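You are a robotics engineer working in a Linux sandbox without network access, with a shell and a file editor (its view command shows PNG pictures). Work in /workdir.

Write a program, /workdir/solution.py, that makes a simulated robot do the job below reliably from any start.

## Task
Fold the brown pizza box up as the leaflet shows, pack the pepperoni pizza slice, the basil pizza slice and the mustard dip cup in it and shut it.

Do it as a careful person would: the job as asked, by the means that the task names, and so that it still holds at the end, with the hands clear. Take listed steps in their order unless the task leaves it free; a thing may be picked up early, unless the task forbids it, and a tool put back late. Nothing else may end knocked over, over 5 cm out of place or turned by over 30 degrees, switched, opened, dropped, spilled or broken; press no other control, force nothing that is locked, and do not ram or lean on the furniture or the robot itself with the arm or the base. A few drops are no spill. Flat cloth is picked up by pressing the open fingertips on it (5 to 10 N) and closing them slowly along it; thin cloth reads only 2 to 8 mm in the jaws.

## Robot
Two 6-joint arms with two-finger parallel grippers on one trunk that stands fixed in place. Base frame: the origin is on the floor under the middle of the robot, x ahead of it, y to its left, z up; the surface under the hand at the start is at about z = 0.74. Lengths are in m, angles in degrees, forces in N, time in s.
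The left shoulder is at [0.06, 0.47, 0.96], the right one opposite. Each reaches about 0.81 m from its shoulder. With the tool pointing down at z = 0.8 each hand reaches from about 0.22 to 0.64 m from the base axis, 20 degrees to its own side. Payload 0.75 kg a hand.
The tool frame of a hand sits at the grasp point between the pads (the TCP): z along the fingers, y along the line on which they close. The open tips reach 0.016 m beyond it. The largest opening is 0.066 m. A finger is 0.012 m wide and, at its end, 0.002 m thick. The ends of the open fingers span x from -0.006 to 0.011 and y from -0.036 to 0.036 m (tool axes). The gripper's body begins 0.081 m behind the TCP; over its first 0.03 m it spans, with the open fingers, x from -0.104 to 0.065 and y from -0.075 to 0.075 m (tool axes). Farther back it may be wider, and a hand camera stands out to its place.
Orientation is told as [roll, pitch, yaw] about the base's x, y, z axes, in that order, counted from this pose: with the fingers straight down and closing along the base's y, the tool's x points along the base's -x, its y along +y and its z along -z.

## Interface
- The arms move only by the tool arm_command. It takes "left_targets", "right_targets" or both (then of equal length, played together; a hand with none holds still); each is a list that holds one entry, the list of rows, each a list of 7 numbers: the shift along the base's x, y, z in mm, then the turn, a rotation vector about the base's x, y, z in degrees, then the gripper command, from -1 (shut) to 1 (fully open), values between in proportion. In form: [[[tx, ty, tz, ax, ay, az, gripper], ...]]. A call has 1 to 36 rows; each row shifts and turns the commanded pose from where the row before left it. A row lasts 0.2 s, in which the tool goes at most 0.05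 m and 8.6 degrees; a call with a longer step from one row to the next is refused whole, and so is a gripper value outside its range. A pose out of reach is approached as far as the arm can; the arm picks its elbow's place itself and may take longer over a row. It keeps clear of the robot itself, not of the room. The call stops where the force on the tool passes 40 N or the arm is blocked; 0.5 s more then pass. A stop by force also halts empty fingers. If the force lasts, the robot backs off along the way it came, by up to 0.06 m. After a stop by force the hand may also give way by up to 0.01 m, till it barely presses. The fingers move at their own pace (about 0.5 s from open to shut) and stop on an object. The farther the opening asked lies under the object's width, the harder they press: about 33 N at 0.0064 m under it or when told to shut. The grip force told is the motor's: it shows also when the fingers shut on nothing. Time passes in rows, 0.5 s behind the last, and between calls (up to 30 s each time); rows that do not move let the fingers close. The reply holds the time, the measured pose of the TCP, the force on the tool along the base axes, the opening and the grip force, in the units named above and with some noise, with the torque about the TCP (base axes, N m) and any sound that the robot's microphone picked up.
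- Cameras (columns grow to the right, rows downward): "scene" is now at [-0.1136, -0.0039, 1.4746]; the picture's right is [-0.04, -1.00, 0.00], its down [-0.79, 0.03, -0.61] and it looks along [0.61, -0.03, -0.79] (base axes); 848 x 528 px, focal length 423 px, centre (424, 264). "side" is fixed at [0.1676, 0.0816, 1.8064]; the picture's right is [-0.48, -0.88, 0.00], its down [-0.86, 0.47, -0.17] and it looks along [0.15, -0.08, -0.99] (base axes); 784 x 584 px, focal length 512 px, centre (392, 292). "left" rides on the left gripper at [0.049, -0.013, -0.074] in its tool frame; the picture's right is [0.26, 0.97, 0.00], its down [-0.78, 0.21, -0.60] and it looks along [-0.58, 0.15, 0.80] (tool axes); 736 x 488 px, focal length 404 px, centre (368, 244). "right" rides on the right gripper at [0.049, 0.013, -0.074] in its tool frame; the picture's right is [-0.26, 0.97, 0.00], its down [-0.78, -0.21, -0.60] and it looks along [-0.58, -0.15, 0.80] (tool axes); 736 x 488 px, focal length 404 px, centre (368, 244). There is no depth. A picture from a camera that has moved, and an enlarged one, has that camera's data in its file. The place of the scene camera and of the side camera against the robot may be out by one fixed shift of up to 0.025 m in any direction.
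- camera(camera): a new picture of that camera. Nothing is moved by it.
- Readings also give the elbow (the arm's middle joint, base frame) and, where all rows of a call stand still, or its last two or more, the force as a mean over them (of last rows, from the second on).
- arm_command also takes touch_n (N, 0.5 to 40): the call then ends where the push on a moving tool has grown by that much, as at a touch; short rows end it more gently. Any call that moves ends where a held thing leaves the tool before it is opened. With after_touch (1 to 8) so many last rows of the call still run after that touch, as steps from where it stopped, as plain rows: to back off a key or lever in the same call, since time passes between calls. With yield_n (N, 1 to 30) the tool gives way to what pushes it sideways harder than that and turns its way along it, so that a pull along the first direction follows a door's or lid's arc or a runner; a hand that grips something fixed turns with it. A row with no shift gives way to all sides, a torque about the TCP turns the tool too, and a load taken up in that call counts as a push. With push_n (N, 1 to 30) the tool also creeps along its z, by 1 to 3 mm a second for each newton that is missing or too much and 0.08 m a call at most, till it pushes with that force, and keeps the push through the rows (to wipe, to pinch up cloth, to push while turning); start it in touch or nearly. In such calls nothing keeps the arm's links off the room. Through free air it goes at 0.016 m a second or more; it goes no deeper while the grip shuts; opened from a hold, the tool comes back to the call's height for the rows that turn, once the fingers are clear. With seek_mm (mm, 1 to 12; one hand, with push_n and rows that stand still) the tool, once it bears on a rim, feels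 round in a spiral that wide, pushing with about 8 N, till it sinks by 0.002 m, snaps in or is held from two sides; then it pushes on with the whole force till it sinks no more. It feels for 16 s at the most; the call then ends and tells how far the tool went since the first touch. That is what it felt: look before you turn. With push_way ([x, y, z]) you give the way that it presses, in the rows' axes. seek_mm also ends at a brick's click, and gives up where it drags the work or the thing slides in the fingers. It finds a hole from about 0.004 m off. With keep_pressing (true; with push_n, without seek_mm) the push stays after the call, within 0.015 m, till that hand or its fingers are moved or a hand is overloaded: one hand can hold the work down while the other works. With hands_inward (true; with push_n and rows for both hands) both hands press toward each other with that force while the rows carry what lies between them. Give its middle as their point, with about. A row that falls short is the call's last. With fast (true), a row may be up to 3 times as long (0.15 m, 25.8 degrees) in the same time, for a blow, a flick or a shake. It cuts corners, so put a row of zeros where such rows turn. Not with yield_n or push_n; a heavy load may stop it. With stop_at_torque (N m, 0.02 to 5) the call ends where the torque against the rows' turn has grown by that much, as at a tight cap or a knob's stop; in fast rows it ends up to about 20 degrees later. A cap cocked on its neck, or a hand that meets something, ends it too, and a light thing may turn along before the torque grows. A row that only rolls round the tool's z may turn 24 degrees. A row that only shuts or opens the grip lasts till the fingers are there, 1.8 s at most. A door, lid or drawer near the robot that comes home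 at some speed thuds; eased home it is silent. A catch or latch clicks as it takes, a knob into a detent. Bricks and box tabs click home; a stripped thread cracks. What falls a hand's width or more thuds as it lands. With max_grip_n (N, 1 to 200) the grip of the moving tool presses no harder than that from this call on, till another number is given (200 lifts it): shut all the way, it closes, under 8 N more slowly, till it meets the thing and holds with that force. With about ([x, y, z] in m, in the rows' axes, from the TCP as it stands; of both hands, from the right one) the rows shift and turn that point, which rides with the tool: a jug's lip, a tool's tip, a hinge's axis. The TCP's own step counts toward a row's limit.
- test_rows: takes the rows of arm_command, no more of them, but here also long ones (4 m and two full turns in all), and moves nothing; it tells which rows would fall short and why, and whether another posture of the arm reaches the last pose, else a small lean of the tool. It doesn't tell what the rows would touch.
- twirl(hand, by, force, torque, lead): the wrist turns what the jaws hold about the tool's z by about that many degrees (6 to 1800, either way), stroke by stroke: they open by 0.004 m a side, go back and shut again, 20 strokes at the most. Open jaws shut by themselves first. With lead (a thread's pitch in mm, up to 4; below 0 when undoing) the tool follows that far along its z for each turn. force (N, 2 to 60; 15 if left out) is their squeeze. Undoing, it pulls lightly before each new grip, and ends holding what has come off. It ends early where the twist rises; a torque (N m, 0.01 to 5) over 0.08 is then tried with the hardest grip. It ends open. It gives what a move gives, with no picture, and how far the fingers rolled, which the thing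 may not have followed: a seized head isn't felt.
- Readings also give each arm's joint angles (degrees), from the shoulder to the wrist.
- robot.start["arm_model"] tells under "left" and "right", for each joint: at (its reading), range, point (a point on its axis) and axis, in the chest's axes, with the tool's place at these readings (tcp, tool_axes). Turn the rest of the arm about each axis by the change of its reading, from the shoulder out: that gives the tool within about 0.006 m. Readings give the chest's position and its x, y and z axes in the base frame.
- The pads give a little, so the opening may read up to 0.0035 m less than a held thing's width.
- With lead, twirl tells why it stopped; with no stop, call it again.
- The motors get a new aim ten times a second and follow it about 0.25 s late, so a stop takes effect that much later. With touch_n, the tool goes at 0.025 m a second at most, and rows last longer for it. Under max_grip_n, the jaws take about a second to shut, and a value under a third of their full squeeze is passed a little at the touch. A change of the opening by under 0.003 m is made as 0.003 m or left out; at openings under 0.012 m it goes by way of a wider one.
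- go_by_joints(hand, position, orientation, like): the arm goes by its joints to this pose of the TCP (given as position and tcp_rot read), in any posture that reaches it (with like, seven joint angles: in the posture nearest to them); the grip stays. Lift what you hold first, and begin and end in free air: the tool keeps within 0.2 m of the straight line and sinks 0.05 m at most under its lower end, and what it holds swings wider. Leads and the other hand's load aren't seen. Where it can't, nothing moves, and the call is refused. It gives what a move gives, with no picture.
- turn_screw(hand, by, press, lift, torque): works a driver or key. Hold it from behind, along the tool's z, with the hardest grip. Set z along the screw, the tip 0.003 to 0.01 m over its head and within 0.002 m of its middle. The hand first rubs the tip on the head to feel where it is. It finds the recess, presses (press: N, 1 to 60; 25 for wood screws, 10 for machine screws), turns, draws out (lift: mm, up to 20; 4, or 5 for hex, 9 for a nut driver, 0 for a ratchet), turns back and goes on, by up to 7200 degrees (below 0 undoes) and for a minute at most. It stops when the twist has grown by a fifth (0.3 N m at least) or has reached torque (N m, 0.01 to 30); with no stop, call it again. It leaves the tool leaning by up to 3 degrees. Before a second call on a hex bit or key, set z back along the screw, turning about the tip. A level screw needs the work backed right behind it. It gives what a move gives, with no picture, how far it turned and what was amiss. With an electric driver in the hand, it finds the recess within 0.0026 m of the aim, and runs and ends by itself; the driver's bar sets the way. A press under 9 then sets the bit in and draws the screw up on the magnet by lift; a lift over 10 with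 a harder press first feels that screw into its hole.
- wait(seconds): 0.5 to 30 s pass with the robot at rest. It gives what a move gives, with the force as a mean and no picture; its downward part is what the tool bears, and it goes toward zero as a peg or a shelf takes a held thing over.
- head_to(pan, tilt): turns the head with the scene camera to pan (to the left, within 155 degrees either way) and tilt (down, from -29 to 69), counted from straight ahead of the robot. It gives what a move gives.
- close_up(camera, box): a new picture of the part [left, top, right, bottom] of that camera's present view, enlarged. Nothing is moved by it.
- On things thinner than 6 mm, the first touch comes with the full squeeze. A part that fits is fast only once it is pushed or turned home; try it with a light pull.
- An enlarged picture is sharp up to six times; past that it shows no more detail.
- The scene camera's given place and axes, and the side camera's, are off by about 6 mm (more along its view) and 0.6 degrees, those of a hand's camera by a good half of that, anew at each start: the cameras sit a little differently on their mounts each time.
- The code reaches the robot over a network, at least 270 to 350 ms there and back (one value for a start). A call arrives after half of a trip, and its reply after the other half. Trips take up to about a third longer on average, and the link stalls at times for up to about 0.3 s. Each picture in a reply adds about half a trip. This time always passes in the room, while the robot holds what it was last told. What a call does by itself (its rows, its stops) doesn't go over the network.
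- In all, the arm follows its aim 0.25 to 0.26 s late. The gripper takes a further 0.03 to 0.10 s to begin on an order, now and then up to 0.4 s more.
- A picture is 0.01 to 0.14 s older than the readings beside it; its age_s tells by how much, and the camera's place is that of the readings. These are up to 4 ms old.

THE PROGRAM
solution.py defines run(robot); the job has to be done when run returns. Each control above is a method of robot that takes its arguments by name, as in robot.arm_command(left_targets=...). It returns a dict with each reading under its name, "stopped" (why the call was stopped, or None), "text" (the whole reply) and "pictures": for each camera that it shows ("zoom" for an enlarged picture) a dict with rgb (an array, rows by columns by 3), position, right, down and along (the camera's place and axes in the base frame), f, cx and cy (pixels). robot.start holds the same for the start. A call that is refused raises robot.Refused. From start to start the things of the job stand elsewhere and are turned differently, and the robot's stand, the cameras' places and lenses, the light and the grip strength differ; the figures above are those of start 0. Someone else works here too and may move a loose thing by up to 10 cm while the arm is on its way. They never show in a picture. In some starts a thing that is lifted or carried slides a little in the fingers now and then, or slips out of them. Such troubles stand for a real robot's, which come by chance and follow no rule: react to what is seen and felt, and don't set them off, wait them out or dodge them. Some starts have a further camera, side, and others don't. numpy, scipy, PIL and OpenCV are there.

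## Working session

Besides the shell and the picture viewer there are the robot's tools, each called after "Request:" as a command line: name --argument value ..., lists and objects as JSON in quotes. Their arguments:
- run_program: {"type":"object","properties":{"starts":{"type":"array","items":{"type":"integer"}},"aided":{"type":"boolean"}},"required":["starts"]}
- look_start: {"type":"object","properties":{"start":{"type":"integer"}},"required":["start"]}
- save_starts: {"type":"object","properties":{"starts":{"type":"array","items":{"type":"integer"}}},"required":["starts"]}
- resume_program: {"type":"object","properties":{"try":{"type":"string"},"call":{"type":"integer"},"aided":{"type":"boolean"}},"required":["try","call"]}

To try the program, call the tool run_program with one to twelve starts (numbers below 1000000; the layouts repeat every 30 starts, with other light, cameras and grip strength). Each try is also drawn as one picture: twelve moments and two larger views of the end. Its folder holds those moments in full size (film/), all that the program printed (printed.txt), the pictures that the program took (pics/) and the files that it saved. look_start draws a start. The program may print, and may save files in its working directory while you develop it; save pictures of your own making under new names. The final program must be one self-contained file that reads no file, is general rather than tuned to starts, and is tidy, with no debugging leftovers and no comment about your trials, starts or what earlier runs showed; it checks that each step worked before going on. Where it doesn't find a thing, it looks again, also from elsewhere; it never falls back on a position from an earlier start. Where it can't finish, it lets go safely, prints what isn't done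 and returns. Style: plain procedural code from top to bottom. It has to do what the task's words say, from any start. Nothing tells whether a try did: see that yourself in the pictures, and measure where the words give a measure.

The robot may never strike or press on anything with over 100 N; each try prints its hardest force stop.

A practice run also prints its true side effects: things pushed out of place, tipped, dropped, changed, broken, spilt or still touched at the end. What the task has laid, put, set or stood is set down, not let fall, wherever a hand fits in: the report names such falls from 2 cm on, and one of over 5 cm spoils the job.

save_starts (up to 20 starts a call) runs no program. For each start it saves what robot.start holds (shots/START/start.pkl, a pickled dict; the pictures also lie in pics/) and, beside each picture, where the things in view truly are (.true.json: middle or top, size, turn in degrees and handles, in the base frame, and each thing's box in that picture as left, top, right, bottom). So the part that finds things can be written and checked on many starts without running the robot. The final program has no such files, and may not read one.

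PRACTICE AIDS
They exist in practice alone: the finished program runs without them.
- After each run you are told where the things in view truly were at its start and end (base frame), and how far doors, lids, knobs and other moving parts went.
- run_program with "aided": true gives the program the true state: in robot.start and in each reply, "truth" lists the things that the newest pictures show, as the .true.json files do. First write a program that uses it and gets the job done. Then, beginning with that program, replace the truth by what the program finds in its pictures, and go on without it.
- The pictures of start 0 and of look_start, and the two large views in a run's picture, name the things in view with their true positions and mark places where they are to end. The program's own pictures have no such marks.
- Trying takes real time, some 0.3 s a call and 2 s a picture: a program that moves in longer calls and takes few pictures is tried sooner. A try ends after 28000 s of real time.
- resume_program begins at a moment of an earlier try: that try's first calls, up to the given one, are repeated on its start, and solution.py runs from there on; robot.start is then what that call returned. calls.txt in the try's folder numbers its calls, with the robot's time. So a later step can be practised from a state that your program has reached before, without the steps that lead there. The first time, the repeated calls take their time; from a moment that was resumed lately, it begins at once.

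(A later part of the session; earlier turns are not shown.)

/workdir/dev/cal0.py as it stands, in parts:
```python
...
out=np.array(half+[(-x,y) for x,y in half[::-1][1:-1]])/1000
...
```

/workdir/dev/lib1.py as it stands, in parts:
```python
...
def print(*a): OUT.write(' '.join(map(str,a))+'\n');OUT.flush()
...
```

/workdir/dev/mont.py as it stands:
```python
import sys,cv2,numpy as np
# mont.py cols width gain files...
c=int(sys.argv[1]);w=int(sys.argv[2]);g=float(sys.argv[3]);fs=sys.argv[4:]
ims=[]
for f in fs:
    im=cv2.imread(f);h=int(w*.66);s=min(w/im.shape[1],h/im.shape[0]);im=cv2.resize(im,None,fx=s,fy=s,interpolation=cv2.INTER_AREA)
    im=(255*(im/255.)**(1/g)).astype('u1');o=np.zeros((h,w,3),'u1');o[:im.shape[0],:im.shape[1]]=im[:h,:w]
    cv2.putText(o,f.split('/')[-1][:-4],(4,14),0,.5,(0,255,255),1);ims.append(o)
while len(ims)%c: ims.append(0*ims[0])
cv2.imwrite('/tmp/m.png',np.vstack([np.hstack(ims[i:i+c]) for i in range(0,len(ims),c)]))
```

View /tmp/m.png

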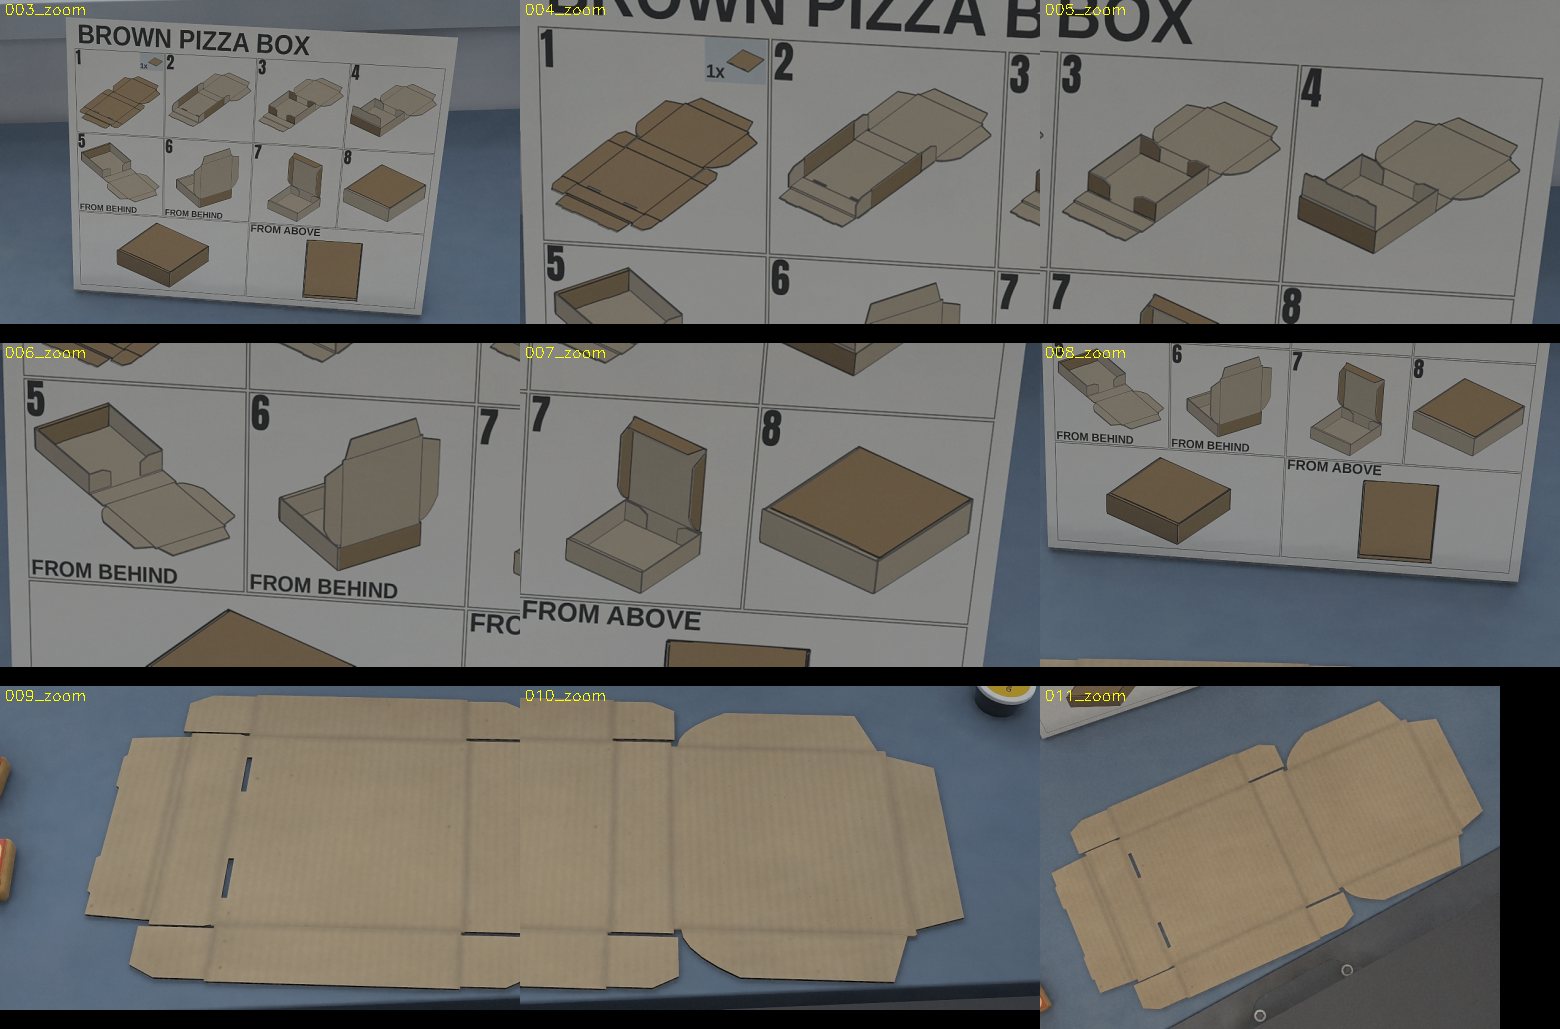

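```bash
cd /workdir; cat > dev/lay.py <<'E'
import json,glob,numpy as np,cv2,sys
sys.path.insert(0,'dev')
from cal0 import out
ims=[]
for n in range(20):
    T={}
    for f in glob.glob(f'shots/{n}/pics/*.true.json'):
        for t in json.load(open(f))['things']: T[t['name']]=t
    if n==0: print([ (k,{a:b for a,b in t.items() if a!='name'}) for k,t in T.items() if not k.startswith('brown pizza box ') or k.endswith(('lid','inside'))])
    im=np.full((230,380,3),255,'u1')
    def px(p): p=np.atleast_2d(p);return np.c_[190-p[:,1]*300,250-p[:,0]*300].astype('i4')
    b=T['brown pizza box'];a=np.radians(b['yaw']);R=np.array([[np.cos(a),-np.sin(a)],[np.sin(a),np.cos(a)]])
    cv2.fillPoly(im,[px(out@R.T+b['centre'][:2])],(120,160,200));cv2.circle(im,tuple(px(b['centre'][:2])[0]),3,0,-1)
    for k,t in T.items():
        if k.startswith('brown') or 'size' not in t or 'centre' not in t: continue
        a=np.radians(t.get('yaw',0));R=np.array([[np.cos(a),-np.sin(a)],[np.sin(a),np.cos(a)]]);s=np.array(t['size'][:2])/2
        cv2.polylines(im,[px(np.array([[1,1],[1,-1],[-1,-1],[-1,1]])*s@R.T+t['centre'][:2])],1,(0,0,200),1)
    for y in(-.47,.47): cv2.circle(im,tuple(px([.06,y])[0]),int(.598*300),(200,200,200),1)
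    for x in (.2,.4,.6): cv2.line(im,tuple(px([x,1])[0]),tuple(px([x,-1])[0]),(220,220,220),1)
    cv2.line(im,(190,0),(190,230),(220,220,220),1)
    cv2.putText(im,str(n),(4,14),0,.5,0,1);cv2.rectangle(im,(0,0),(379,229),0,1);ims.append(im)
cv2.imwrite('/tmp/m.png',np.vstack([np.hstack(ims[i:i+4]) for i in range(0,20,4)]))
E
python3 dev/lay.py; python3 - <<'E'
import pickle
s=pickle.load(open('/workdir/shots/0/start.pkl','rb'));print(s['arm_model'])
E
```

```text
[('brown pizza box', {'centre': [0.387, 0.065, 0.741], 'size': [0.188, 0.198, 0.003], 'yaw': 176.0, 'tilt': 0, 'foot_top_z': [0.74, 0.743], 'box': [12, 0, 276, 115]}), ('pepperoni pizza slice', {'centre': [0.351, 0.388, 0.75], 'size': [0.105, 0.052, 0.02], 'yaw': -86.0, 'tilt': 0, 'foot_top_z': [0.74, 0.76], 'box': [476, 3, 623, 101]}), ('brown pizza box inside', {'top': [0.386, 0.063, 0.743], 'size': [0.161, 0.161], 'yaw': 176.0}), ('basil pizza slice', {'centre': [0.444, 0.413, 0.75], 'size': [0.105, 0.052, 0.02], 'yaw': 85.0, 'tilt': 0, 'foot_top_z': [0.74, 0.76], 'box': [458, 117, 581, 196]}), ('mustard dip cup', {'centre': [0.506, -0.392, 0.754], 'size': [0.052, 0.052, 0.029], 'yaw': 157.0, 'tilt': 0, 'foot_top_z': [0.74, 0.769]}), ('brown pizza box lid', {'centre': [0.368, -0.176, 0.741], 'moves': 'turns', 'axis': [-1.0, 0.08, 0.0], 'pivot': [0.375, -0.082, 0.741], 'now': 0.0, 'shut_open': [90.0, 0.0]})]
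{'left': {'at': [34.02, 6.17, 0.0, 86.05, 0.12, 88.7, 33.8], 'range': [[-175.0, 175.0], [-104.0, 70.0], [0.0, 0.0], [2.0, 178.0], [-175.0, 175.0], [-105.0, 126.0], [-175.0, 175.0]], 'point': [[0.06, 0.47, -0.0481], [0.06, 0.47, 0.0], [0.06, 0.47, 0.0], [0.1358, 0.4188, 0.2919], [0.3014, 0.307, 0.2841], [0.3842, 0.2511, 0.2803], [0.3827, 0.2518, 0.1756]], 'axis': [[0.0, 0.0, -1.0], [0.5596, 0.8288, 0.0], [0.0, 0.0, 0.0], [0.5596, 0.8288, 0.0], [-0.8282, 0.5591, 0.0386], [0.5595, 0.8288, -0.0021], [0.0144, -0.0072, 0.9999]], 'slides': [False, False, False, False, False, False, False], 'tcp': [0.3814, 0.2525, 0.0806], 'tool_axes': [[-0.9999, 0.0031, 0.0136], [0.0032, 1.0, 0.0071], [-0.0136, 0.0072, -0.9999]]}, 'right': {'at': [61.77, 24.67, 0.0, 77.47, 0.0, 78.86, 61.45], 'range': [[-175.0, 175.0], [-104.0, 70.0], [0.0, 0.0], [2.0, 178.0], [-175.0, 175.0], [-105.0, 126.0], [-175.0, 175.0]], 'point': [[0.06, -0.47, -0.048], [0.06, -0.47, 0.0], [0.06, -0.47, 0.0], [0.1448, -0.312, 0.2478], [0.2373, -0.1397, 0.2057], [0.2836, -0.0536, 0.1847], [0.2827, -0.0552, 0.0799]], 'axis': [[0.0, 0.0, 1.0], [-0.8811, 0.473, 0.0], [0.0, 0.0, 0.0], [-0.8811, 0.473, 0.0], [0.4624, 0.8614, -0.2103], [-0.8811, 0.473, 0.0001], [-0.0083, -0.0153, -0.9998]], 'slides': [False, False, False, False, False, False, False], 'tcp': [0.282, -0.0566, -0.0151], 'tool_axes': [[-1.0, -0.0047, 0.0076], [-0.0049, 0.9999, -0.0153], [-0.0075, -0.0153, -0.9999]]}}
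```

View /tmp/m.png

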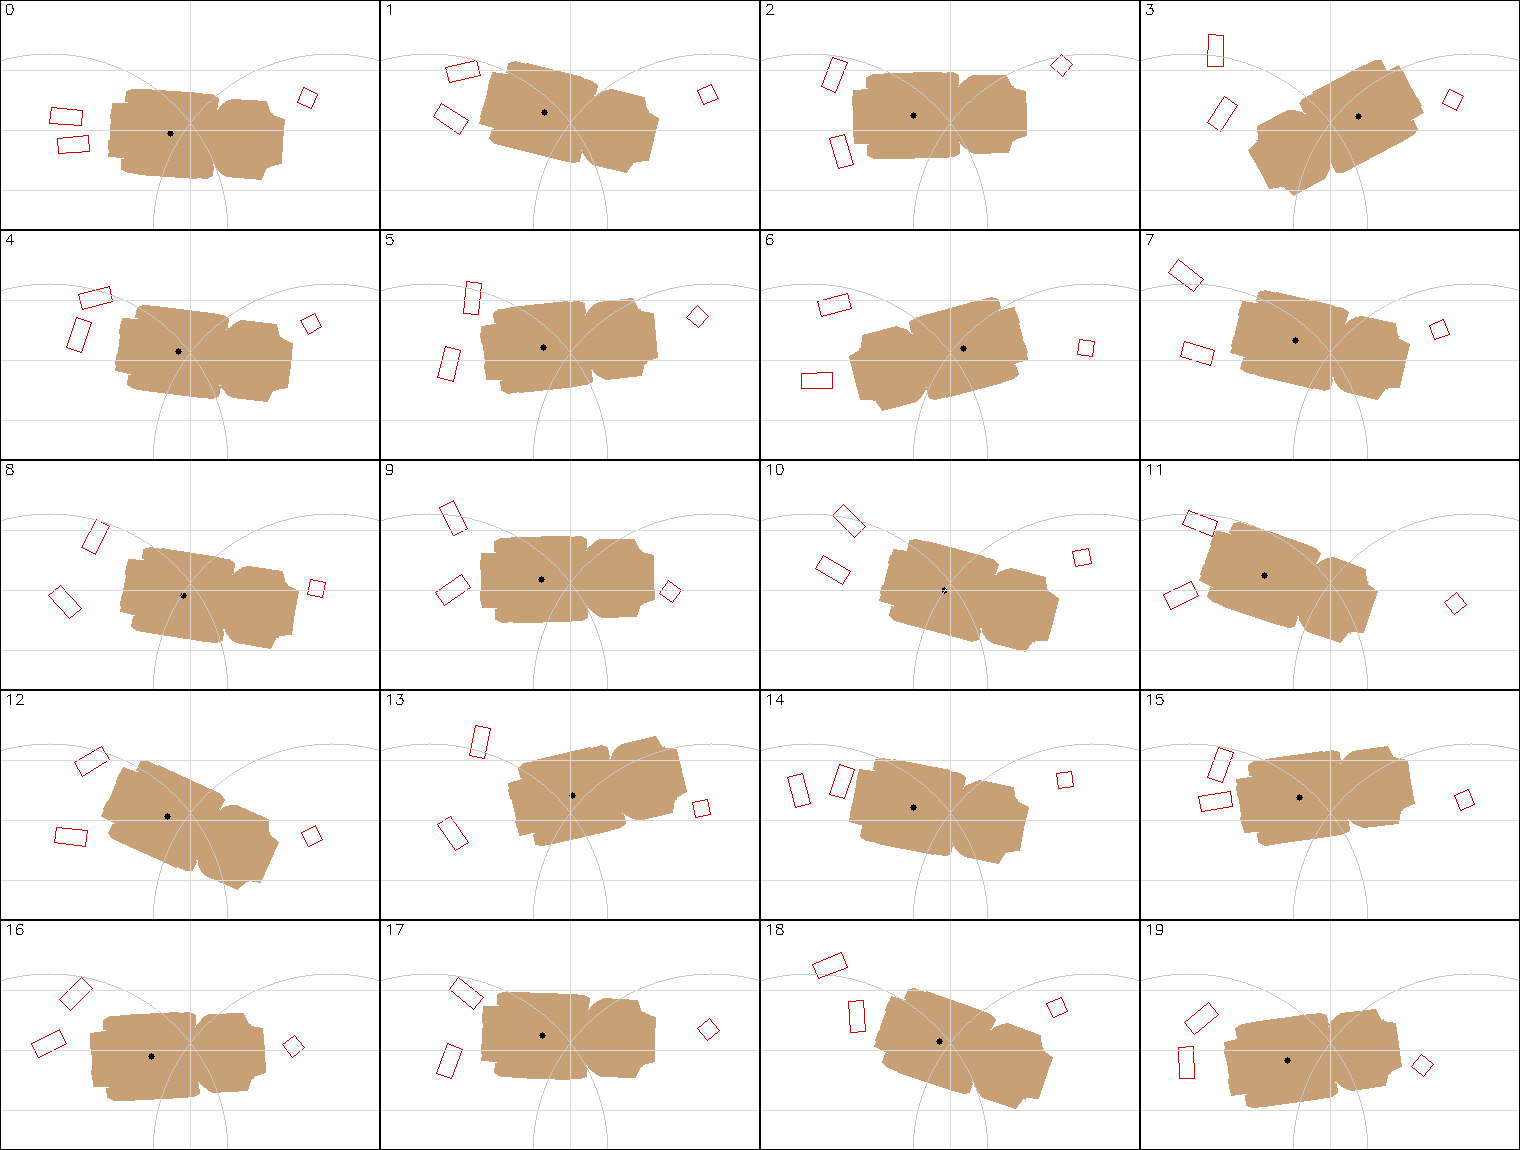

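```bash
cd /workdir; cat > dev/lib2.py <<'E'
import numpy as np, pickle, time
from scipy.spatial.transform import Rotation as Rot
np.set_printoptions(suppress=True,precision=1,linewidth=200)
R0=np.diag([-1.,1,-1]);S={};OUT=open('out.txt','w')
def print(*a): OUT.write(' '.join(map(str,a))+'\n');OUT.flush()
LOG=[];J=[0,1,3,4,5,6]
CAL={'right':(np.array([.11,-.38,.21,-.05,-.83,-1.28]),np.array([-1.4,-1.2,-2.5])),'left':(np.array([-.66,-.39,-.04,2.76,.4,1.97]),np.array([1.5,2.9,-2.2]))}
FRIC=np.array([.09,.83,.53,.2,.3,.21])*.9;STIFF=np.array([1.1,4.2,3.8,1.,1.4,.2])*1000
X,Y,Z=np.eye(3)
def unit(v): v=np.array(v,float);return v/np.linalg.norm(v)
def rot(a,t):
    t=np.radians(t);K=np.array([[0,-a[2],a[1]],[a[2],0,-a[0]],[-a[1],a[0],0]]);return np.eye(3)+np.sin(t)*K+(1-np.cos(t))*K@K
def rvec(R): return Rot.from_matrix(R).as_rotvec(degrees=True)
def rmat(v): return Rot.from_rotvec(v,degrees=True).as_matrix()
def sd(a): return np.sin(np.radians(a))
def cd(a): return np.cos(np.radians(a))
def fk(h,q):
    at,axes,pts,tcp,T=S['model'][h];R=np.eye(3);t=np.zeros(3);P=[];A=[]
    for a,p,d in zip(axes,pts,q-at):
        P.append(R@p+t);A.append(R@a);r=rot(a,d);t=t+R@(p-r@p);R=R@r
    return R@tcp+t,R@T,np.array(P),np.array(A)
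def ik(h,p,R,q):
    q=np.array(q,float)
    for i in range(30):
        a,B,P,A=fk(h,q);e=np.r_[p-a,rvec(R@B.T)*3]
        if np.abs(e).max()<.02: break
        M=np.r_[np.cross(A,a-P).T*np.pi/180,A.T*3];d=np.linalg.solve(M.T@M+.02*np.eye(6),M.T@e);q+=d/max(1,np.abs(d).max()/15)
    return q,np.abs(e).max()
def sag(h,q):
    p,R,P,A=fk(h,q);t=lambda k,v:np.cross(v/1000,-Z)@A[k];up,fo,ha=P[2]-P[1],P[4]-P[2],p-P[4]
    return np.array([0,4.12*t(1,up)+.39*t(1,fo)+1.31*t(1,ha),1.54*t(1,fo)+.51*t(1,ha),4.3*t(3,ha),.86*t(4,ha),0])
def reading(h):
    r=S['r'];return np.array(r[h+'_position'])*1000,Rot.from_euler('xyz',r[h+'_tcp_rot'],degrees=True).as_matrix()@R0
def joints(h): return ik(h,*reading(h),np.array(S['r'][h+'_joint angles'])[J])[0]
def true_pose(h,q=None):
    p,R=fk(h,(joints(h) if q is None else q)+CAL[h][0])[:2];return p+CAL[h][1],R
def note(r,tag=''):
    if 'left_position' in r: S['r']=r
    for t in r.get('truth',[]): S['T'][t['name'].replace('brown pizza box','').strip()]=t
    S['fresh']=[t['name'].replace('brown pizza box','').strip() for t in r.get('truth',[])]
    LOG.append((tag,{k:v for k,v in r.items() if k!='pictures'},{k:{a:b for a,b in p.items() if a!='rgb'} for k,p in r.get('pictures',{}).items()},{h:dict(S[h]) for h in('left','right') if h in S}))
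    return r
MODEL0={'left': {'at': [34.02, 6.17, 0.0, 86.05, 0.12, 88.7, 33.8], 'point': [[0.06, 0.47, -0.0481], [0.06, 0.47, 0.0], [0.06, 0.47, 0.0], [0.1358, 0.4188, 0.2919], [0.3014, 0.307, 0.2841], [0.3842, 0.2511, 0.2803], [0.3827, 0.2518, 0.1756]], 'axis': [[0.0, 0.0, -1.0], [0.5596, 0.8288, 0.0], [0.0, 0.0, 0.0], [0.5596, 0.8288, 0.0], [-0.8282, 0.5591, 0.0386], [0.5595, 0.8288, -0.0021], [0.0144, -0.0072, 0.9999]], 'tcp': [0.3814, 0.2525, 0.0806], 'tool_axes': [[-0.9999, 0.0031, 0.0136], [0.0032, 1.0, 0.0071], [-0.0136, 0.0072, -0.9999]]}, 'right': {'at': [61.77, 24.67, 0.0, 77.47, 0.0, 78.86, 61.45], 'point': [[0.06, -0.47, -0.048], [0.06, -0.47, 0.0], [0.06, -0.47, 0.0], [0.1448, -0.312, 0.2478], [0.2373, -0.1397, 0.2057], [0.2836, -0.0536, 0.1847], [0.2827, -0.0552, 0.0799]], 'axis': [[0.0, 0.0, 1.0], [-0.8811, 0.473, 0.0], [0.0, 0.0, 0.0], [-0.8811, 0.473, 0.0], [0.4624, 0.8614, -0.2103], [-0.8811, 0.473, 0.0001], [-0.0083, -0.0153, -0.9998]], 'tcp': [0.282, -0.0566, -0.0151], 'tool_axes': [[-1.0, -0.0047, 0.0076], [-0.0049, 0.9999, -0.0153], [-0.0075, -0.0153, -0.9999]]}}
def init(robot):
    S['robot']=robot;S['T']={};S['model']={};note(robot.start)
    for h,m in robot.start.get('arm_model',MODEL0).items():
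        o=np.array([0,0,960.]);S['model'][h]=(np.array(m['at'])[J],[unit(m['axis'][j]) for j in J],np.array(m['point'])[J]*1000+o,np.array(m['tcp'])*1000+o,Rot.from_matrix(np.array(m['tool_axes']).T).as_matrix())
        S[h]=dict(g=66 if robot.start[h+'_grip_width']>.06 else robot.start[h+'_grip_width']*1000,slack=np.zeros(6),f=0);sync(h)
def command(h):
    s=S[h];p,R,P,A=fk(h,s['q']);load=np.cross(A,p+R@s['off']-P)@s['F']
    return fk(h,s['q']-sag(h,s['q'])+s['slack']+load/STIFF)[:2]
def sync(h):
    s=S[h];s.update(q=joints(h),F=np.zeros(3),off=np.zeros(3));s['cmd']=command(h)
def boxframe():
    b=S['T'][''];v=unit(np.r_[S['T']['back wall']['axis'][:2],0]) if 'back wall' in S['fresh'] else None
    R=rot(Z,b['yaw']+180)
    if v is not None: v=v*np.sign(v@R[:,0]);R=np.c_[v,np.cross(Z,v),Z]
    S['B']=(np.r_[np.array(b['centre'][:2])*1000,740],R)
def W(p,z,y,f=0,g=None,**k):
    z=unit(z);y=unit(np.array(y)-z*(z@y));return dict(p=np.array(p,float),R=np.c_[np.cross(y,z),y,z],f=f,g=g,**k)
def lean(x,y): return unit([-np.tan(np.radians(x)),-np.tan(np.radians(y)),-1])
def tipoff(f,g): return np.array([2.5,f*(g/2+1),16])
def solve(h,p,R,q):
    q,e=ik(h,p-CAL[h][1],R,q+CAL[h][0]);return q-CAL[h][0],e
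def plan(h,ws,step,turn,n):
    s=S[h];o,B=S['B'];rows=[];bad=None
    for w in ws:
        g=s['g'] if w.get('g') is None else w['g'];p0,A=true_pose(h,s['q']);q0=s['q'];F0=s['F'];F=B@np.array(w.get('F',[0,0,0]));g0=s['g']
        if 'p' in w:
            R=B@w['R'];f=w['f'];p=o+B@w['p']
            q1=solve(h,p-R@tipoff(f,g),R,np.r_[q0[:3],0,70,0])[0];a=(q1[5]+180)%360-180;b=a-180*np.sign(a)
            if not w.get('keep') and abs(b-q0[5])+9*max(0,abs(b)-150)<abs(a-q0[5])+9*max(0,abs(a)-150): R=R*[-1,-1,1];f=-f;a=b
            q1[5]=a;s['f']=f
        else: R=A;f=s['f'];p=p0+A@tipoff(f,g0 if w.get('pin') else g)+B@w.get('d',np.zeros(3));q1=q0
        p0=p0+A@tipoff(f,g0 if 'p' in w or w.get('pin') else g);v=rvec(R@A.T);far=np.abs(q1-q0)[3:].max()>40
        k=max(w.get('n',n),int(np.ceil(max(np.linalg.norm(p-p0)/w.get('step',step),max(np.linalg.norm(v),far*np.abs(q1-q0)[3:].max())/turn))))
        for i in range(1,k+1):
            t=i/k;gi=g0+(g-g0)*t;off=tipoff(f,gi if 'p' in w or w.get('pin') else g)
            Ri=true_pose(h,q0+(q1-q0)*t)[1] if far and i<k else rmat(v*t)@A
            q,e=solve(h,p0+(p-p0)*t-Ri@off,Ri,s['q'])
            if e>1 or q[1]>68 or abs(q[5])>172 or abs(q[3])>170 or abs(q[4])<12 or q[4]>124 or q[2]<6: bad=(h,round(e),q,w.get('p'))
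            s['slack']=np.clip(s['slack']+20*(q-s['q']),-FRIC,FRIC);s.update(q=q,g=gi,off=off,F=F0+(F-F0)*t);c=command(h)
            d=np.r_[c[0]-s['cmd'][0],rvec(c[1]@s['cmd'][1].T)];m=int(max(np.linalg.norm(d[:3])/49,np.linalg.norm(d[3:])/8.5))+1
            rows+=[[*map(float,d/m),float(np.clip(gi/33-1,-1,1))]]*m;s['cmd']=c
            if 'trace' in S: S['trace'][h]+=[(q,gi)]*m
    if bad: print('REACH',*bad)
    return rows
def go(step=35,turn=7,kw={},n=1,free=False,**hands):
    if 'trace' in S: S['trace']={h:[(S[h]['q'],S[h]['g'])] for h in('left','right')}
    rows={h:plan(h,[ws] if isinstance(ws,dict) else ws,step,turn,n) for h,ws in hands.items()}
    N=max(map(len,rows.values()))
    for h in rows: rows[h]+=[[0]*6+[rows[h][-1][6]]]*(N-len(rows[h]))
    for i in range(0,N,36):
        r=note(S['robot'].arm_command(**{h+'_targets':[rows[h][i:i+36]] for h in rows},**kw))
        if r['stopped'] or 'out of reach' in r['text']:
            print('STOP',r['stopped']);print(r['text'][-200:]);show('stop',*hands);dump();raise SystemError
    for l in r['text'].split('\n'):
        if l and not l.startswith(('clock','left_','right_','left joints','right joints','chest','head pan')): print('   TXT',l[:200])
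    if free:
        for h in hands: S[h]['err']=joints(h)-S[h]['q'];sync(h)
    return r
def tip(h,q=None):
    p,R=true_pose(h,q);o,B=S['B'];return B.T@(p+R@tipoff(S[h]['f'],S['r'][h+'_grip_width']*1000)-o)
def I(v): return '('+' '.join('%.0f'%x for x in v)+')'
def show(tag,*hs):
    r=S['r'];o,B=S['B']
    print(tag,'#%d'%(len(LOG)-1+S.get('n0',0)),*[f"{h[0]} {np.round(tip(h),1)} lag{I(tip(h)-tip(h,S[h]['q']))} F{I(B.T@r[h+'_ft_force'])} w{r[h+'_grip_width']*1000:.0f}" for h in hs],ang())
def ang():
    b=S['T'][''];o,B=S['B'];A={''.join(w[0] for w in n.split())+('' if n in S['fresh'] else '?'):round(t['now']) for n,t in sorted(S['T'].items()) if 'now' in t}
    old=S.get('A',{});S['A']={k.strip('?'):a for k,a in A.items()}
    return ' '.join(f'{k}={a}' for k,a in A.items() if a!=old.get(k.strip('?'),0))+f" box{I(B.T@(np.array(b['centre'])*1000-o))} {(b['yaw']-np.degrees(np.arctan2(B[1,0],B[0,0])))%360-180:.0f} t{b['tilt']}"
def cam(c,tag=''): return note(S['robot'].camera(camera=c),tag)
def zoom(c,P,half):
    o,B=S['B'];P=(o+B@P)/1000;half/=1000
    pc=[l[2][c] for l in LOG if c in l[2]][-1];d=np.array(P)-pc['position'];z=d@pc['along']
    u=pc['f']*(d@pc['right'])/z+pc['cx'];v=pc['f']*(d@pc['down'])/z+pc['cy'];a=pc['f']*half/z
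    H,W=2*pc['cy'],2*pc['cx'];b=a*H/W
    return note(S['robot'].close_up(camera=c,box=[int(max(0,u-a)),int(max(0,v-b)),int(min(W,u+a)),int(min(H,v+b))]))
def dump(): pickle.dump(LOG,open('log.pkl','wb'))
def turned(w,c,axis,a,d=(0,0,0),**k):
    r=rot(unit(axis),a);return dict(w,p=c+r@(w['p']-np.array(c))+d,R=r@w['R'],**k)
def at(w,p,**k): return dict(w,p=np.array(p,float),**k)
def by(w,d,**k): return dict(w,p=w['p']+d,**k)
def look(tag,*hs): cam('side');show(tag,*hs)
def reframe(): cam('side');boxframe()
E
cat > dev/dry.py <<'E'
import sys,pickle,json,glob,os,numpy as np
from scipy.spatial import cKDTree
sys.path.insert(0,'/workdir');n=int(sys.argv[1]) if len(sys.argv)>1 else 0
st=pickle.load(open(f'/workdir/shots/{n}/start.pkl','rb'));T={}
for f in glob.glob(f'/workdir/shots/{n}/pics/*.true.json'):
    for t in json.load(open(f))['things']: T[t['name']]=t
st['truth']=list(T.values());os.chdir('/tmp')
import solution as s
def grid(x,y,z,d=8): return np.array(np.meshgrid(*[np.linspace(a,b,int((b-a)/d)+2) for a,b in(x,y,z)])).reshape(3,-1).T
def hand(g):
    P=[grid((-22,22),(-79,79),(-101,-75)),grid((45,65),(-20,20),(-85,-65)),grid((-110,0),(-25,25),(-140,-88)),grid((-28,28),(-30,30),(-215,-100))]
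    for b in range(0,90,6):
        c=min(b,66);q=grid((-3.5-.42*c,8.5+.325*c),(g/2+.08*b,g/2+2+.445*min(b,55)),(16-b,16-b));P+=[q,q*[1,-1,1]]
    return np.vstack(P)
def cloud(h,q,g):
    p,R=s.true_pose(h,q);P=s.fk(h,q)[2];t=np.linspace(0,1,25)[:,None]
    fo=np.vstack([P[2]+t*(P[4]-P[2])+d for d in np.r_[np.eye(3),-np.eye(3)]*22]);return np.vstack([p+hand(g)@R.T,fo])
class Fake:
    start=st
    def __init__(me): me.r={k:v for k,v in st.items() if k!='pictures'};me.r['text']='';me.Q={'left':[],'right':[]};me.n=0;me.rows=0
    def arm_command(me,**k):
        r=me.r=dict(me.r);me.n+=1;tr=s.S['trace'];best=(1e9,0);low=1e9
        for i in range(max(map(len,tr.values()))):
            a,b=[cloud(h,*tr[h][min(i,len(tr[h])-1)]) for h in tr];best=min(best,(cKDTree(a).query(b,distance_upper_bound=60)[0].min(),i));low=min(low,a[:,2].min(),b[:,2].min())
        if best[0]<25 or low<735: s.print('HIT call',me.n,'gap %.0f row %d'%best,'low %.0f'%low,*[s.I(s.tip(h,s.S[h]['q'])) for h in tr])
        for h in('left','right'):
            if h+'_targets' in k:
                me.rows+=len(k[h+'_targets'][0])
                for w in k[h+'_targets'][0]: assert np.linalg.norm(w[:3])<50 and np.linalg.norm(w[3:6])<8.6,w
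                q=s.S[h]['q'];p,R=s.fk(h,q)[:2];me.Q[h]+=[a for a,g in tr[h]]
                r[h+'_position']=p/1000;r[h+'_tcp_rot']=s.Rot.from_matrix(R@s.R0).as_euler('xyz',degrees=True);r[h+'_joint angles']=np.insert(q,2,0);r[h+'_grip_width']=s.S[h]['g']/1000
        return r
    def camera(me,**k): me.n+=1;return {'truth':st['truth']}
    close_up=camera
    def wait(me,**k): me.n+=1;return me.r
f=Fake();s.S['trace']={};s.S['dry']=1;s.run(f)
for l in open('/tmp/out.txt'):
    if 'REACH' in l or 'HIT' in l: print(l,end='')
for h in f.Q:
    if f.Q[h]: print(h,np.min(f.Q[h],0),np.max(f.Q[h],0))
print(f.n,'calls',f.rows,'rows')
E
cat > dev/e5.py <<'E'
def hold(h,p,z,N=15):
    w=W([*p,3],z,X,g=66)
    go(**{h:[by(w,[0,0,70]),by(w,[0,0,12])]},free=True);show('over',h)
    go(**{h:[by(w,[0,0,4],step=4),by(w,[0,0,-1],step=3),by(w,[0,0,-1],F=[0,0,-N],n=2)]});look('held',h)
    return by(w,[0,0,-1],F=[0,0,-N])
def drag(h,w,x,y,yaw):
    o,B=S['B'];go(**{h:dict(w,p=B.T@([x,y,740]+rot(Z,yaw)@w['p']-o),R=B.T@rot(Z,yaw)@w['R'],step=12)},turn=3)
    if 'dry' in S: S['T']['']=dict(S['T'][''],centre=[x/1000,y/1000,.741],yaw=yaw+180);S['T']['back wall']['axis']=rot(Z,yaw)[:,0]
    reframe();print('at',S['B'][0],S['T']['']['yaw'])
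def side(h,sx,y,z,tops):
    w=W([sx*147,y,0],z,X,f=sx,g=66)
    go(**{h:[by(w,[0,0,90]),by(w,[0,0,10])]},free=True);show('over',h);cam(h)
    go(**{h:[by(w,[0,0,4],step=3),by(w,[0,0,-1],step=2)]});look('down',h)
    z0=tip(h)[2];F=np.array([-sx*6,0,0])
    go(**{h:at(w,[sx*143,y,z0+.3],step=2)});look('in',h)
    go(**{h:at(w,[sx*143,y,z0+.3],F=F,n=3)});look('load',h)
    for a in (8,16,30,45):
        go(**{h:at(w,[sx*(95+48*cd(a)),y,z0+.5+48*sd(a)],F=6*np.array([-sx*cd(a),0,-sd(a)])+2*np.array([-sx*sd(a),0,cd(a)]),step=4)});look(a,h)
    cam(h)
    for a in tops:
        go(**{h:at(w,[sx*(94+2.5/sd(a)+35.5*cd(a)/sd(a)),y,37],F=[-sx*2,0,0],step=5)});look(a,h)
        if a>80:
            go(**{h:at(w,[sx*125,y,37],step=10)});look('rest',h)
    go(**{h:by(w,[0,0,120])})
def run(robot):
    init(robot);reframe()
    go(right=W([-40,-150,150],lean(0,-20),X),left=W([0,200,150],lean(0,20),X),free=True);show('a','left','right')
    w=hold('right',[-10,-30],lean(-10,-25));drag('right',w,390,70,0)
    side('left',-1,50,lean(-12,20),(70,90,100,110,115))
    drag('right',w,345,80,0)
    side('left',1,65,lean(10,22),(70,90,100,110,115))
    go(right=dict(d=[0,0,0],n=2));go(right=dict(d=[0,0,90]));look('up','right')
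    dump()
E
cat dev/lib2.py dev/e5.py > solution.py; time python3 dev/dry.py
```

```text
HIT call 4 gap 1000000000 row 0 low 734 (-0 200 150) (-10 -30 2)
HIT call 6 gap 1000000000 row 0 low 734 (-0 200 150) (-5 -25 2)
REACH left 0 [ 59.5  23.5 125.7  -0.3   8.  146.5] [-147.   50.   10.]
HIT call 8 gap 1000000000 row 0 low 734 (-147 50 10) (-7 -25 2)
REACH left 0 [ 59.5  25.4 125.6   0.3   6.1 145.9] [-147.   50.   -1.]
HIT call 10 gap 1000000000 row 0 low 734 (-147 50 -1) (-7 -25 2)
REACH left 0 [ 58.9  25.6 125.2   2.1   6.4 143.6] [-143.    50.    -0.7]
HIT call 12 gap 60 row 3 low 734 (-143 50 -1) (-7 -25 2)
REACH left 0 [ 58.9  25.6 125.2   2.1   6.4 143.6] [-143.    50.    -0.7]
HIT call 14 gap 60 row 0 low 734 (-143 50 -1) (-7 -25 2)
REACH left 0 [ 58.9  24.4 125.2   1.6   7.6 143.9] [-142.5   50.     6.2]
HIT call 16 gap 59 row 2 low 734 (-143 50 6) (-7 -25 2)
REACH left 0 [ 58.6  23.3 125.    1.6   8.8 143.9] [-141.1   50.    12.7]
HIT call 18 gap 58 row 2 low 734 (-141 50 13) (-7 -25 2)
REACH left 0 [ 58.   21.7 124.4   2.   11.  142.8] [-136.6   50.    23.5]
HIT call 20 gap 56 row 3 low 734 (-137 50 24) (-7 -25 2)
REACH left 0 [ 57.7  21.4 124.2   2.3  11.6 142.3] [-128.9   50.    33.4]
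HIT call 22 gap 54 row 4 low 734 (-129 50 33) (-7 -25 2)
HIT call 25 gap 51 row 4 low 734 (-110 50 37) (-7 -25 2)
HIT call 27 gap 45 row 3 low 734 (-97 50 37) (-7 -25 2)
HIT call 29 gap 45 row 0 low 734 (-125 50 37) (-7 -25 2)
HIT call 31 gap 43 row 7 low 734 (-90 50 37) (-7 -25 2)
HIT call 33 gap 43 row 0 low 734 (-125 50 37) (-7 -25 2)
HIT call 35 gap 41 row 9 low 734 (-84 50 37) (-7 -25 2)
HIT call 37 gap 41 row 0 low 734 (-125 50 37) (-7 -25 2)
HIT call 39 gap 41 row 9 low 734 (-80 50 37) (-7 -25 2)
HIT call 41 gap 41 row 0 low 734 (-125 50 37) (-7 -25 2)
HIT call 43 gap 53 row 0 low 734 (-147 50 120) (-7 -25 2)
HIT call 44 gap 51 row 4 low 734 (-147 50 120) (-52 -15 2)
HIT call 46 gap 41 row 2 low 734 (147 65 10) (-52 -15 2)
HIT call 48 gap 1000000000 row 0 low 734 (147 65 -1) (-52 -15 2)
HIT call 50 gap 1000000000 row 0 low 734 (143 65 -1) (-52 -15 2)
HIT call 52 gap 1000000000 row 0 low 734 (143 65 -1) (-52 -15 2)
HIT call 54 gap 1000000000 row 0 low 734 (143 65 6) (-52 -15 2)
HIT call 56 gap 1000000000 row 0 low 734 (141 65 13) (-52 -15 2)
HIT call 58 gap 1000000000 row 0 low 734 (137 65 23) (-52 -15 2)
HIT call 60 gap 1000000000 row 0 low 734 (129 65 33) (-52 -15 2)
HIT call 63 gap 1000000000 row 0 low 734 (110 65 37) (-52 -15 2)
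HIT call 65 gap 1000000000 row 0 low 734 (97 65 37) (-52 -15 2)
HIT call 67 gap 1000000000 row 0 low 734 (125 65 37) (-52 -15 2)
HIT call 69 gap 1000000000 row 0 low 734 (90 65 37) (-52 -15 2)
HIT call 71 gap 1000000000 row 0 low 734 (125 65 37) (-52 -15 2)
HIT call 73 gap 1000000000 row 0 low 734 (84 65 37) (-52 -15 2)
HIT call 75 gap 1000000000 row 0 low 734 (125 65 37) (-52 -15 2)
HIT call 77 gap 1000000000 row 0 low 734 (80 65 37) (-52 -15 2)
HIT call 79 gap 1000000000 row 0 low 734 (125 65 37) (-52 -15 2)
HIT call 81 gap 1000000000 row 0 low 734 (147 65 120) (-52 -15 2)
HIT call 82 gap 1000000000 row 0 low 734 (147 65 120) (-52 -15 2)
HIT call 83 gap 1000000000 row 0 low 734 (147 65 120) (-52 -15 92)
left [21.5  6.2 61.  -2.   6.1 33.8] [ 59.5  54.3 125.7  26.5  88.7 148.3]
right [49.1 17.7 76.9 -0.  26.2 61.5] [ 61.8  49.2  99.1  15.8  78.9 150.2]
84 calls 224 rows
real	0m1.716s
user	0m1.847s
sys	0m0.048s
```

```bash
cd /workdir; sed -i 's/if best\[0\]<25 or low<735/if best[0]<25 or low<733/' dev/dry.py; python3 - <<'E'
import re
s=open('dev/e5.py').read()
s=s.replace("w=W([*p,3],z,X,g=66)","w=W([*p,3],z,np.cross(Z,z),g=66);w=by(w,[0,0,6*abs(w['R'][2,0])])")
s=s.replace("w=W([sx*147,y,0],z,X,f=sx,g=66)","w=W([sx*147,y,0],z,X,f=sx,g=66);w=by(w,[0,0,6*abs(w['R'][2,0])])")
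s=s.replace("lean(-12,20)","lean(-12,8)").replace("lean(-10,-25)","lean(0,-25)")
open('dev/e5.py','w').write(s)
E
cat dev/lib2.py dev/e5.py > solution.py; time python3 dev/dry.py
```

```text
HIT call 39 gap 25 row 9 low 742 (-80 50 37) (-7 -25 5)
HIT call 41 gap 25 row 0 low 742 (-125 50 37) (-7 -25 5)
left [ 21.5   6.2  59.6 -19.5  24.8 -77.7] [ 63.8  54.3 117.5  26.2  88.7  91.9]
right [49.1 17.7 70.  -0.  36.5 61.5] [ 61.8  52.   99.1  23.6  78.9 137.9]
84 calls 243 rows
real	0m2.070s
user	0m2.212s
sys	0m0.036s
```

Request:
run_program --starts '[0]' --aided true

```text
start 0: the program ran to its end; ended at 97 s after 84 calls; force stops 0; side effects: none; picture: runs/010_start0/film.png
truly, at the start (base frame, m): brown pizza box middle [0.387, 0.065, 0.741], turned 176.0 degrees; pepperoni pizza slice middle [0.351, 0.388, 0.75], turned -86.0 degrees; brown pizza box inside top [0.386, 0.063, 0.743], turned 176.0 degrees; basil pizza slice middle [0.444, 0.413, 0.75], turned 85.0 degrees; mustard dip cup middle [0.506, -0.392, 0.754], turned 157.0 degrees; brown pizza box right back ear middle [0.259, -0.049, 0.741], turned to 0.0 degrees (shut 90.0, open 0.0); brown pizza box back wall middle [0.377, -0.058, 0.741], turned to -0.0 degrees (shut 90.0, open 0.0); brown pizza box right lid wing middle [0.26, -0.171, 0.741], turned to 0.0 degrees (shut 90.0, open 0.0); brown pizza box right side middle [0.269, 0.074, 0.741], turned to 0.0 degrees (shut 90.0, open 0.0); brown pizza box lid middle [0.368, -0.176, 0.741], turned to 0.0 degrees (shut 90.0, open 0.0); brown pizza box left back ear middle [0.495, -0.067, 0.741], turned to 0.0 degrees (shut 90.0, open 0.0); brown pizza box inner wall middle [0.4, 0.242, 0.741], turned to 0.0 degrees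 (shut 90.0, open 0.0); brown pizza box wall top middle [0.398, 0.215, 0.741], turned to -0.0 degrees (shut 90.0, open 0.0); brown pizza box front wall middle [0.396, 0.188, 0.741], turned to -0.0 degrees (shut 90.0, open 0.0); brown pizza box left lid wing middle [0.476, -0.188, 0.741], turned to 0.0 degrees (shut 90.0, open 0.0); brown pizza box lid flap middle [0.359, -0.289, 0.741], turned to 0.0 degrees (shut 90.0, open 0.0)
truly, at the end (base frame, m): brown pizza box middle [0.36, 0.073, 0.741], turned 176.0 degrees; pepperoni pizza slice middle [0.351, 0.388, 0.75], turned -86.0 degrees; brown pizza box inside top [0.359, 0.072, 0.743], turned 176.0 degrees; basil pizza slice middle [0.444, 0.413, 0.75], turned 85.0 degrees; mustard dip cup middle [0.506, -0.392, 0.754], turned 157.0 degrees; brown pizza box back wall middle [0.352, -0.05, 0.741], turned to 0.0 degrees (shut 90.0, open 0.0); brown pizza box right side middle [0.242, 0.081, 0.742], turned to 0.1 degrees (shut 90.0, open 0.0); brown pizza box left side middle [0.478, 0.066, 0.742], turned to 0.0 degrees (shut 90.0, open 0.0); brown pizza box left front ear middle [0.485, 0.191, 0.742], turned to 0.0 degrees (shut 90.0, open 0.0); brown pizza box right back ear middle [0.234, -0.041, 0.742], turned to 0.0 degrees (shut 90.0, open 0.0); brown pizza box front wall middle [0.368, 0.196, 0.742], turned to 0.0 degrees (shut 90.0, open 0.0); brown pizza box left back ear middle [0.469, -0.057, 0.742], turned to 0.0 degrees (shut 90.0, open 0.0); brown pizza box wall top middle [0.369, 0.224, 0.742], turned to -0.0 degrees (shut 90.0, open 0.0); brown pizza box right front ear middle [0.25, 0.206, 0.742], turned to 0.0 degrees (shut 90.0, open 0.0); brown pizza box inner wall middle [0.371, 0.251, 0.742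], turned to -0.0 degrees (shut 90.0, open 0.0); brown pizza box lid middle [0.344, -0.167, 0.741], turned to -0.0 degrees (shut 90.0, open 0.0)
truly, parts that move: brown pizza box right back ear turns from 90 (shut) to 0 (open) degrees: 0 at the start, 0 to 0 on the way, 0 at the end; brown pizza box back wall turns from 90 (shut) to 0 (open) degrees: -0 at the start, -0 to -0 on the way, 0 at the end; brown pizza box right lid wing turns from 90 (shut) to 0 (open) degrees: 0 at the start, 0 to 0 on the way, 0 at the end; brown pizza box right side turns from 90 (shut) to 0 (open) degrees: 0 at the start, 0 to 0.1 on the way, 0.1 at the end; brown pizza box lid turns from 90 (shut) to 0 (open) degrees: 0 at the start, 0 to 0 on the way, -0 at the end; brown pizza box left back ear turns from 90 (shut) to 0 (open) degrees: 0 at the start, 0 to 0 on the way, 0 at the end; brown pizza box inner wall turns from 90 (shut) to 0 (open) degrees: 0 at the start, 0 to 0 on the way, -0 at the end; brown pizza box wall top turns from 90 (shut) to 0 (open) degrees: -0 at the start, -0 to -0 on the way, -0 at the end
```

```bash
cd /workdir; ./o
```

```text
a #2 l [ -0.8 200.7 147.8] lag(0 0 0) F(-0 -0 2) w66 r [ -40.3 -149.5  148. ] lag(0 0 0) F(3 4 -0) w66  box(0 0 1) 1 t0
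over #3 r [-10.2 -30.8  20.9] lag(0 0 0) F(-1 -0 2) w66  box(0 0 1) 1 t0
held #5 r [ -9.  -28.2   4. ] lag(1 2 -1) F(-3 -4 20) w66  box(0 0 1) 1 t0
at [390.  68. 740.] 176.0
over #8 l [-147.5   51.3   12.9] lag(0 0 0) F(-0 -1 2) w66  box(-0 1 1) 0 t0
down #11 l [-145.7   47.9    0.5] lag(1 -2 1) F(-1 1 2) w66  box(-0 1 1) 0 t0
in #13 l [-142.5   48.1    1.4] lag(1 -2 1) F(-2 3 1) w66  box(-0 1 1) 0 t0
load #15 l [-141.1   48.1    1.5] lag(2 -2 1) F(-7 2 0) w66  box(1 1 1) 0 t0
8 #17 l [-125.9   50.9   12.7] lag(17 1 5) F(-0 0 -2) w66  box(2 1 1) -1 t0
16 #19 l [-125.2   51.2   19.1] lag(16 1 5) F(0 0 -4) w66  box(2 1 1) -1 t0
30 #21 l [-122.3   51.6   28.7] lag(14 2 4) F(0 -1 -2) w66  box(2 1 1) -1 t0
45 #23 l [-116.8   53.4   35.8] lag(12 3 1) F(-1 0 -4) w66  box(2 1 1) -1 t0
70 #26 l [-104.8   49.1   38. ] lag(5 -1 1) F(-2 2 2) w66  box(2 2 1) -1 t0
90 #28 l [-91.8  49.9  38.1] lag(5 -0 1) F(-2 2 1) w66  box(2 2 1) 0 t0
rest #30 l [-124.2   48.9   37.4] lag(1 -1 0) F(3 -2 -2) w66  box(2 2 1) 0 t0
100 #32 l [-85.3  49.1  38.8] lag(5 -1 2) F(-2 3 1) w66  box(2 2 1) 0 t0
rest #34 l [-123.8   48.2   37.3] lag(1 -2 0) F(2 -3 -2) w66  box(2 2 1) 0 t0
110 #36 l [-78.   50.4  37.6] lag(6 0 1) F(-2 3 1) w66  box(2 2 1) 0 t0
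rest #38 l [-123.4   48.2   37.6] lag(2 -2 1) F(3 -3 -1) w66  box(2 2 1) 0 t0
115 #40 l [-74.7  50.1  38.9] lag(5 0 2) F(-2 3 0) w66  box(3 2 1) 0 t0
rest #42 l [-123.8   48.2   36.9] lag(1 -2 -0) F(3 -3 -1) w66  box(3 2 1) 0 t0
at [373.  66. 740.] 174.0
over #46 l [148.2  65.2  15.1] lag(0 0 0) F(1 1 1) w66  box(0 0 1) -0 t0
down #49 l [149.4  61.5   3.1] lag(2 -3 2) F(-2 1 1) w66  box(-1 -0 1) -0 t0
in #51 l [145.  63.   3.] lag(2 -2 -0) F(7 -3 -1) w66  box(-1 -0 1) -0 t0
load #53 l [133.1  50.8   3. ] lag(-10 -14 -0) F(6 -2 0) w66  box(-9 4 1) 2 t0
8 #55 l [129.7  54.    3.8] lag(-13 -11 -6) F(7 -2 -2) w66  box(-12 5 1) 2 t0
16 #57 l [122.6  49.8   7.3] lag(-19 -15 -10) F(5 -2 -2) w66  box(-12 5 1) 2 t0
30 #59 l [117.5  52.3  15. ] lag(-19 -13 -13) F(5 -3 -2) w66  box(-12 5 1) 2 t0
45 #61 l [110.8  54.   23.1] lag(-18 -11 -14) F(5 -3 -3) w66  box(-12 5 1) 2 t0
70 #64 l [103.   58.2  30.9] lag(-7 -7 -6) F(6 -3 -1) w66  box(-12 5 1) 2 t0
90 #66 l [90.2 59.7 31. ] lag(-6 -5 -6) F(5 -2 -2) w66  box(-12 5 1) 2 t0
rest #68 l [124.4  61.9  36.3] lag(-1 -3 -1) F(-5 3 1) w66  box(-13 5 1) 2 t0
100 #70 l [84.1 58.8 31.9] lag(-6 -6 -5) F(6 -2 -3) w66  box(-13 5 1) 2 t0
rest #72 l [124.3  62.8  36. ] lag(-1 -2 -1) F(-5 1 0) w66  box(-13 5 1) 2 t0
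110 #74 l [77.5 59.5 31.1] lag(-6 -6 -6) F(5 -2 -2) w66  box(-13 5 1) 2 t0
rest #76 l [124.6  62.   36.5] lag(-0 -3 -1) F(-5 2 1) w66  box(-13 5 1) 2 t0
115 #78 l [74.1 59.5 31.7] lag(-6 -5 -5) F(5 -2 -2) w66  box(-13 5 1) 2 t0
rest #80 l [125.2  62.2  36.2] lag(0 -3 -1) F(-5 2 1) w66  box(-13 5 1) 2 t0
up #84 r [-38.3 -19.   90.3] lag(-2 1 -4) F(0 -0 -3) w66  box(-14 6 1) 2 t0
```

```bash
cd /workdir; ls runs/010_start0/pics/*left.png; python3 dev/mont.py 2 700 1.3 $(ls runs/010_start0/pics/*left.png | tail -4)
```

```text
runs/010_start0/pics/000_left.png
runs/010_start0/pics/011_left.png
runs/010_start0/pics/028_left.png
runs/010_start0/pics/056_left.png
runs/010_start0/pics/073_left.png
```

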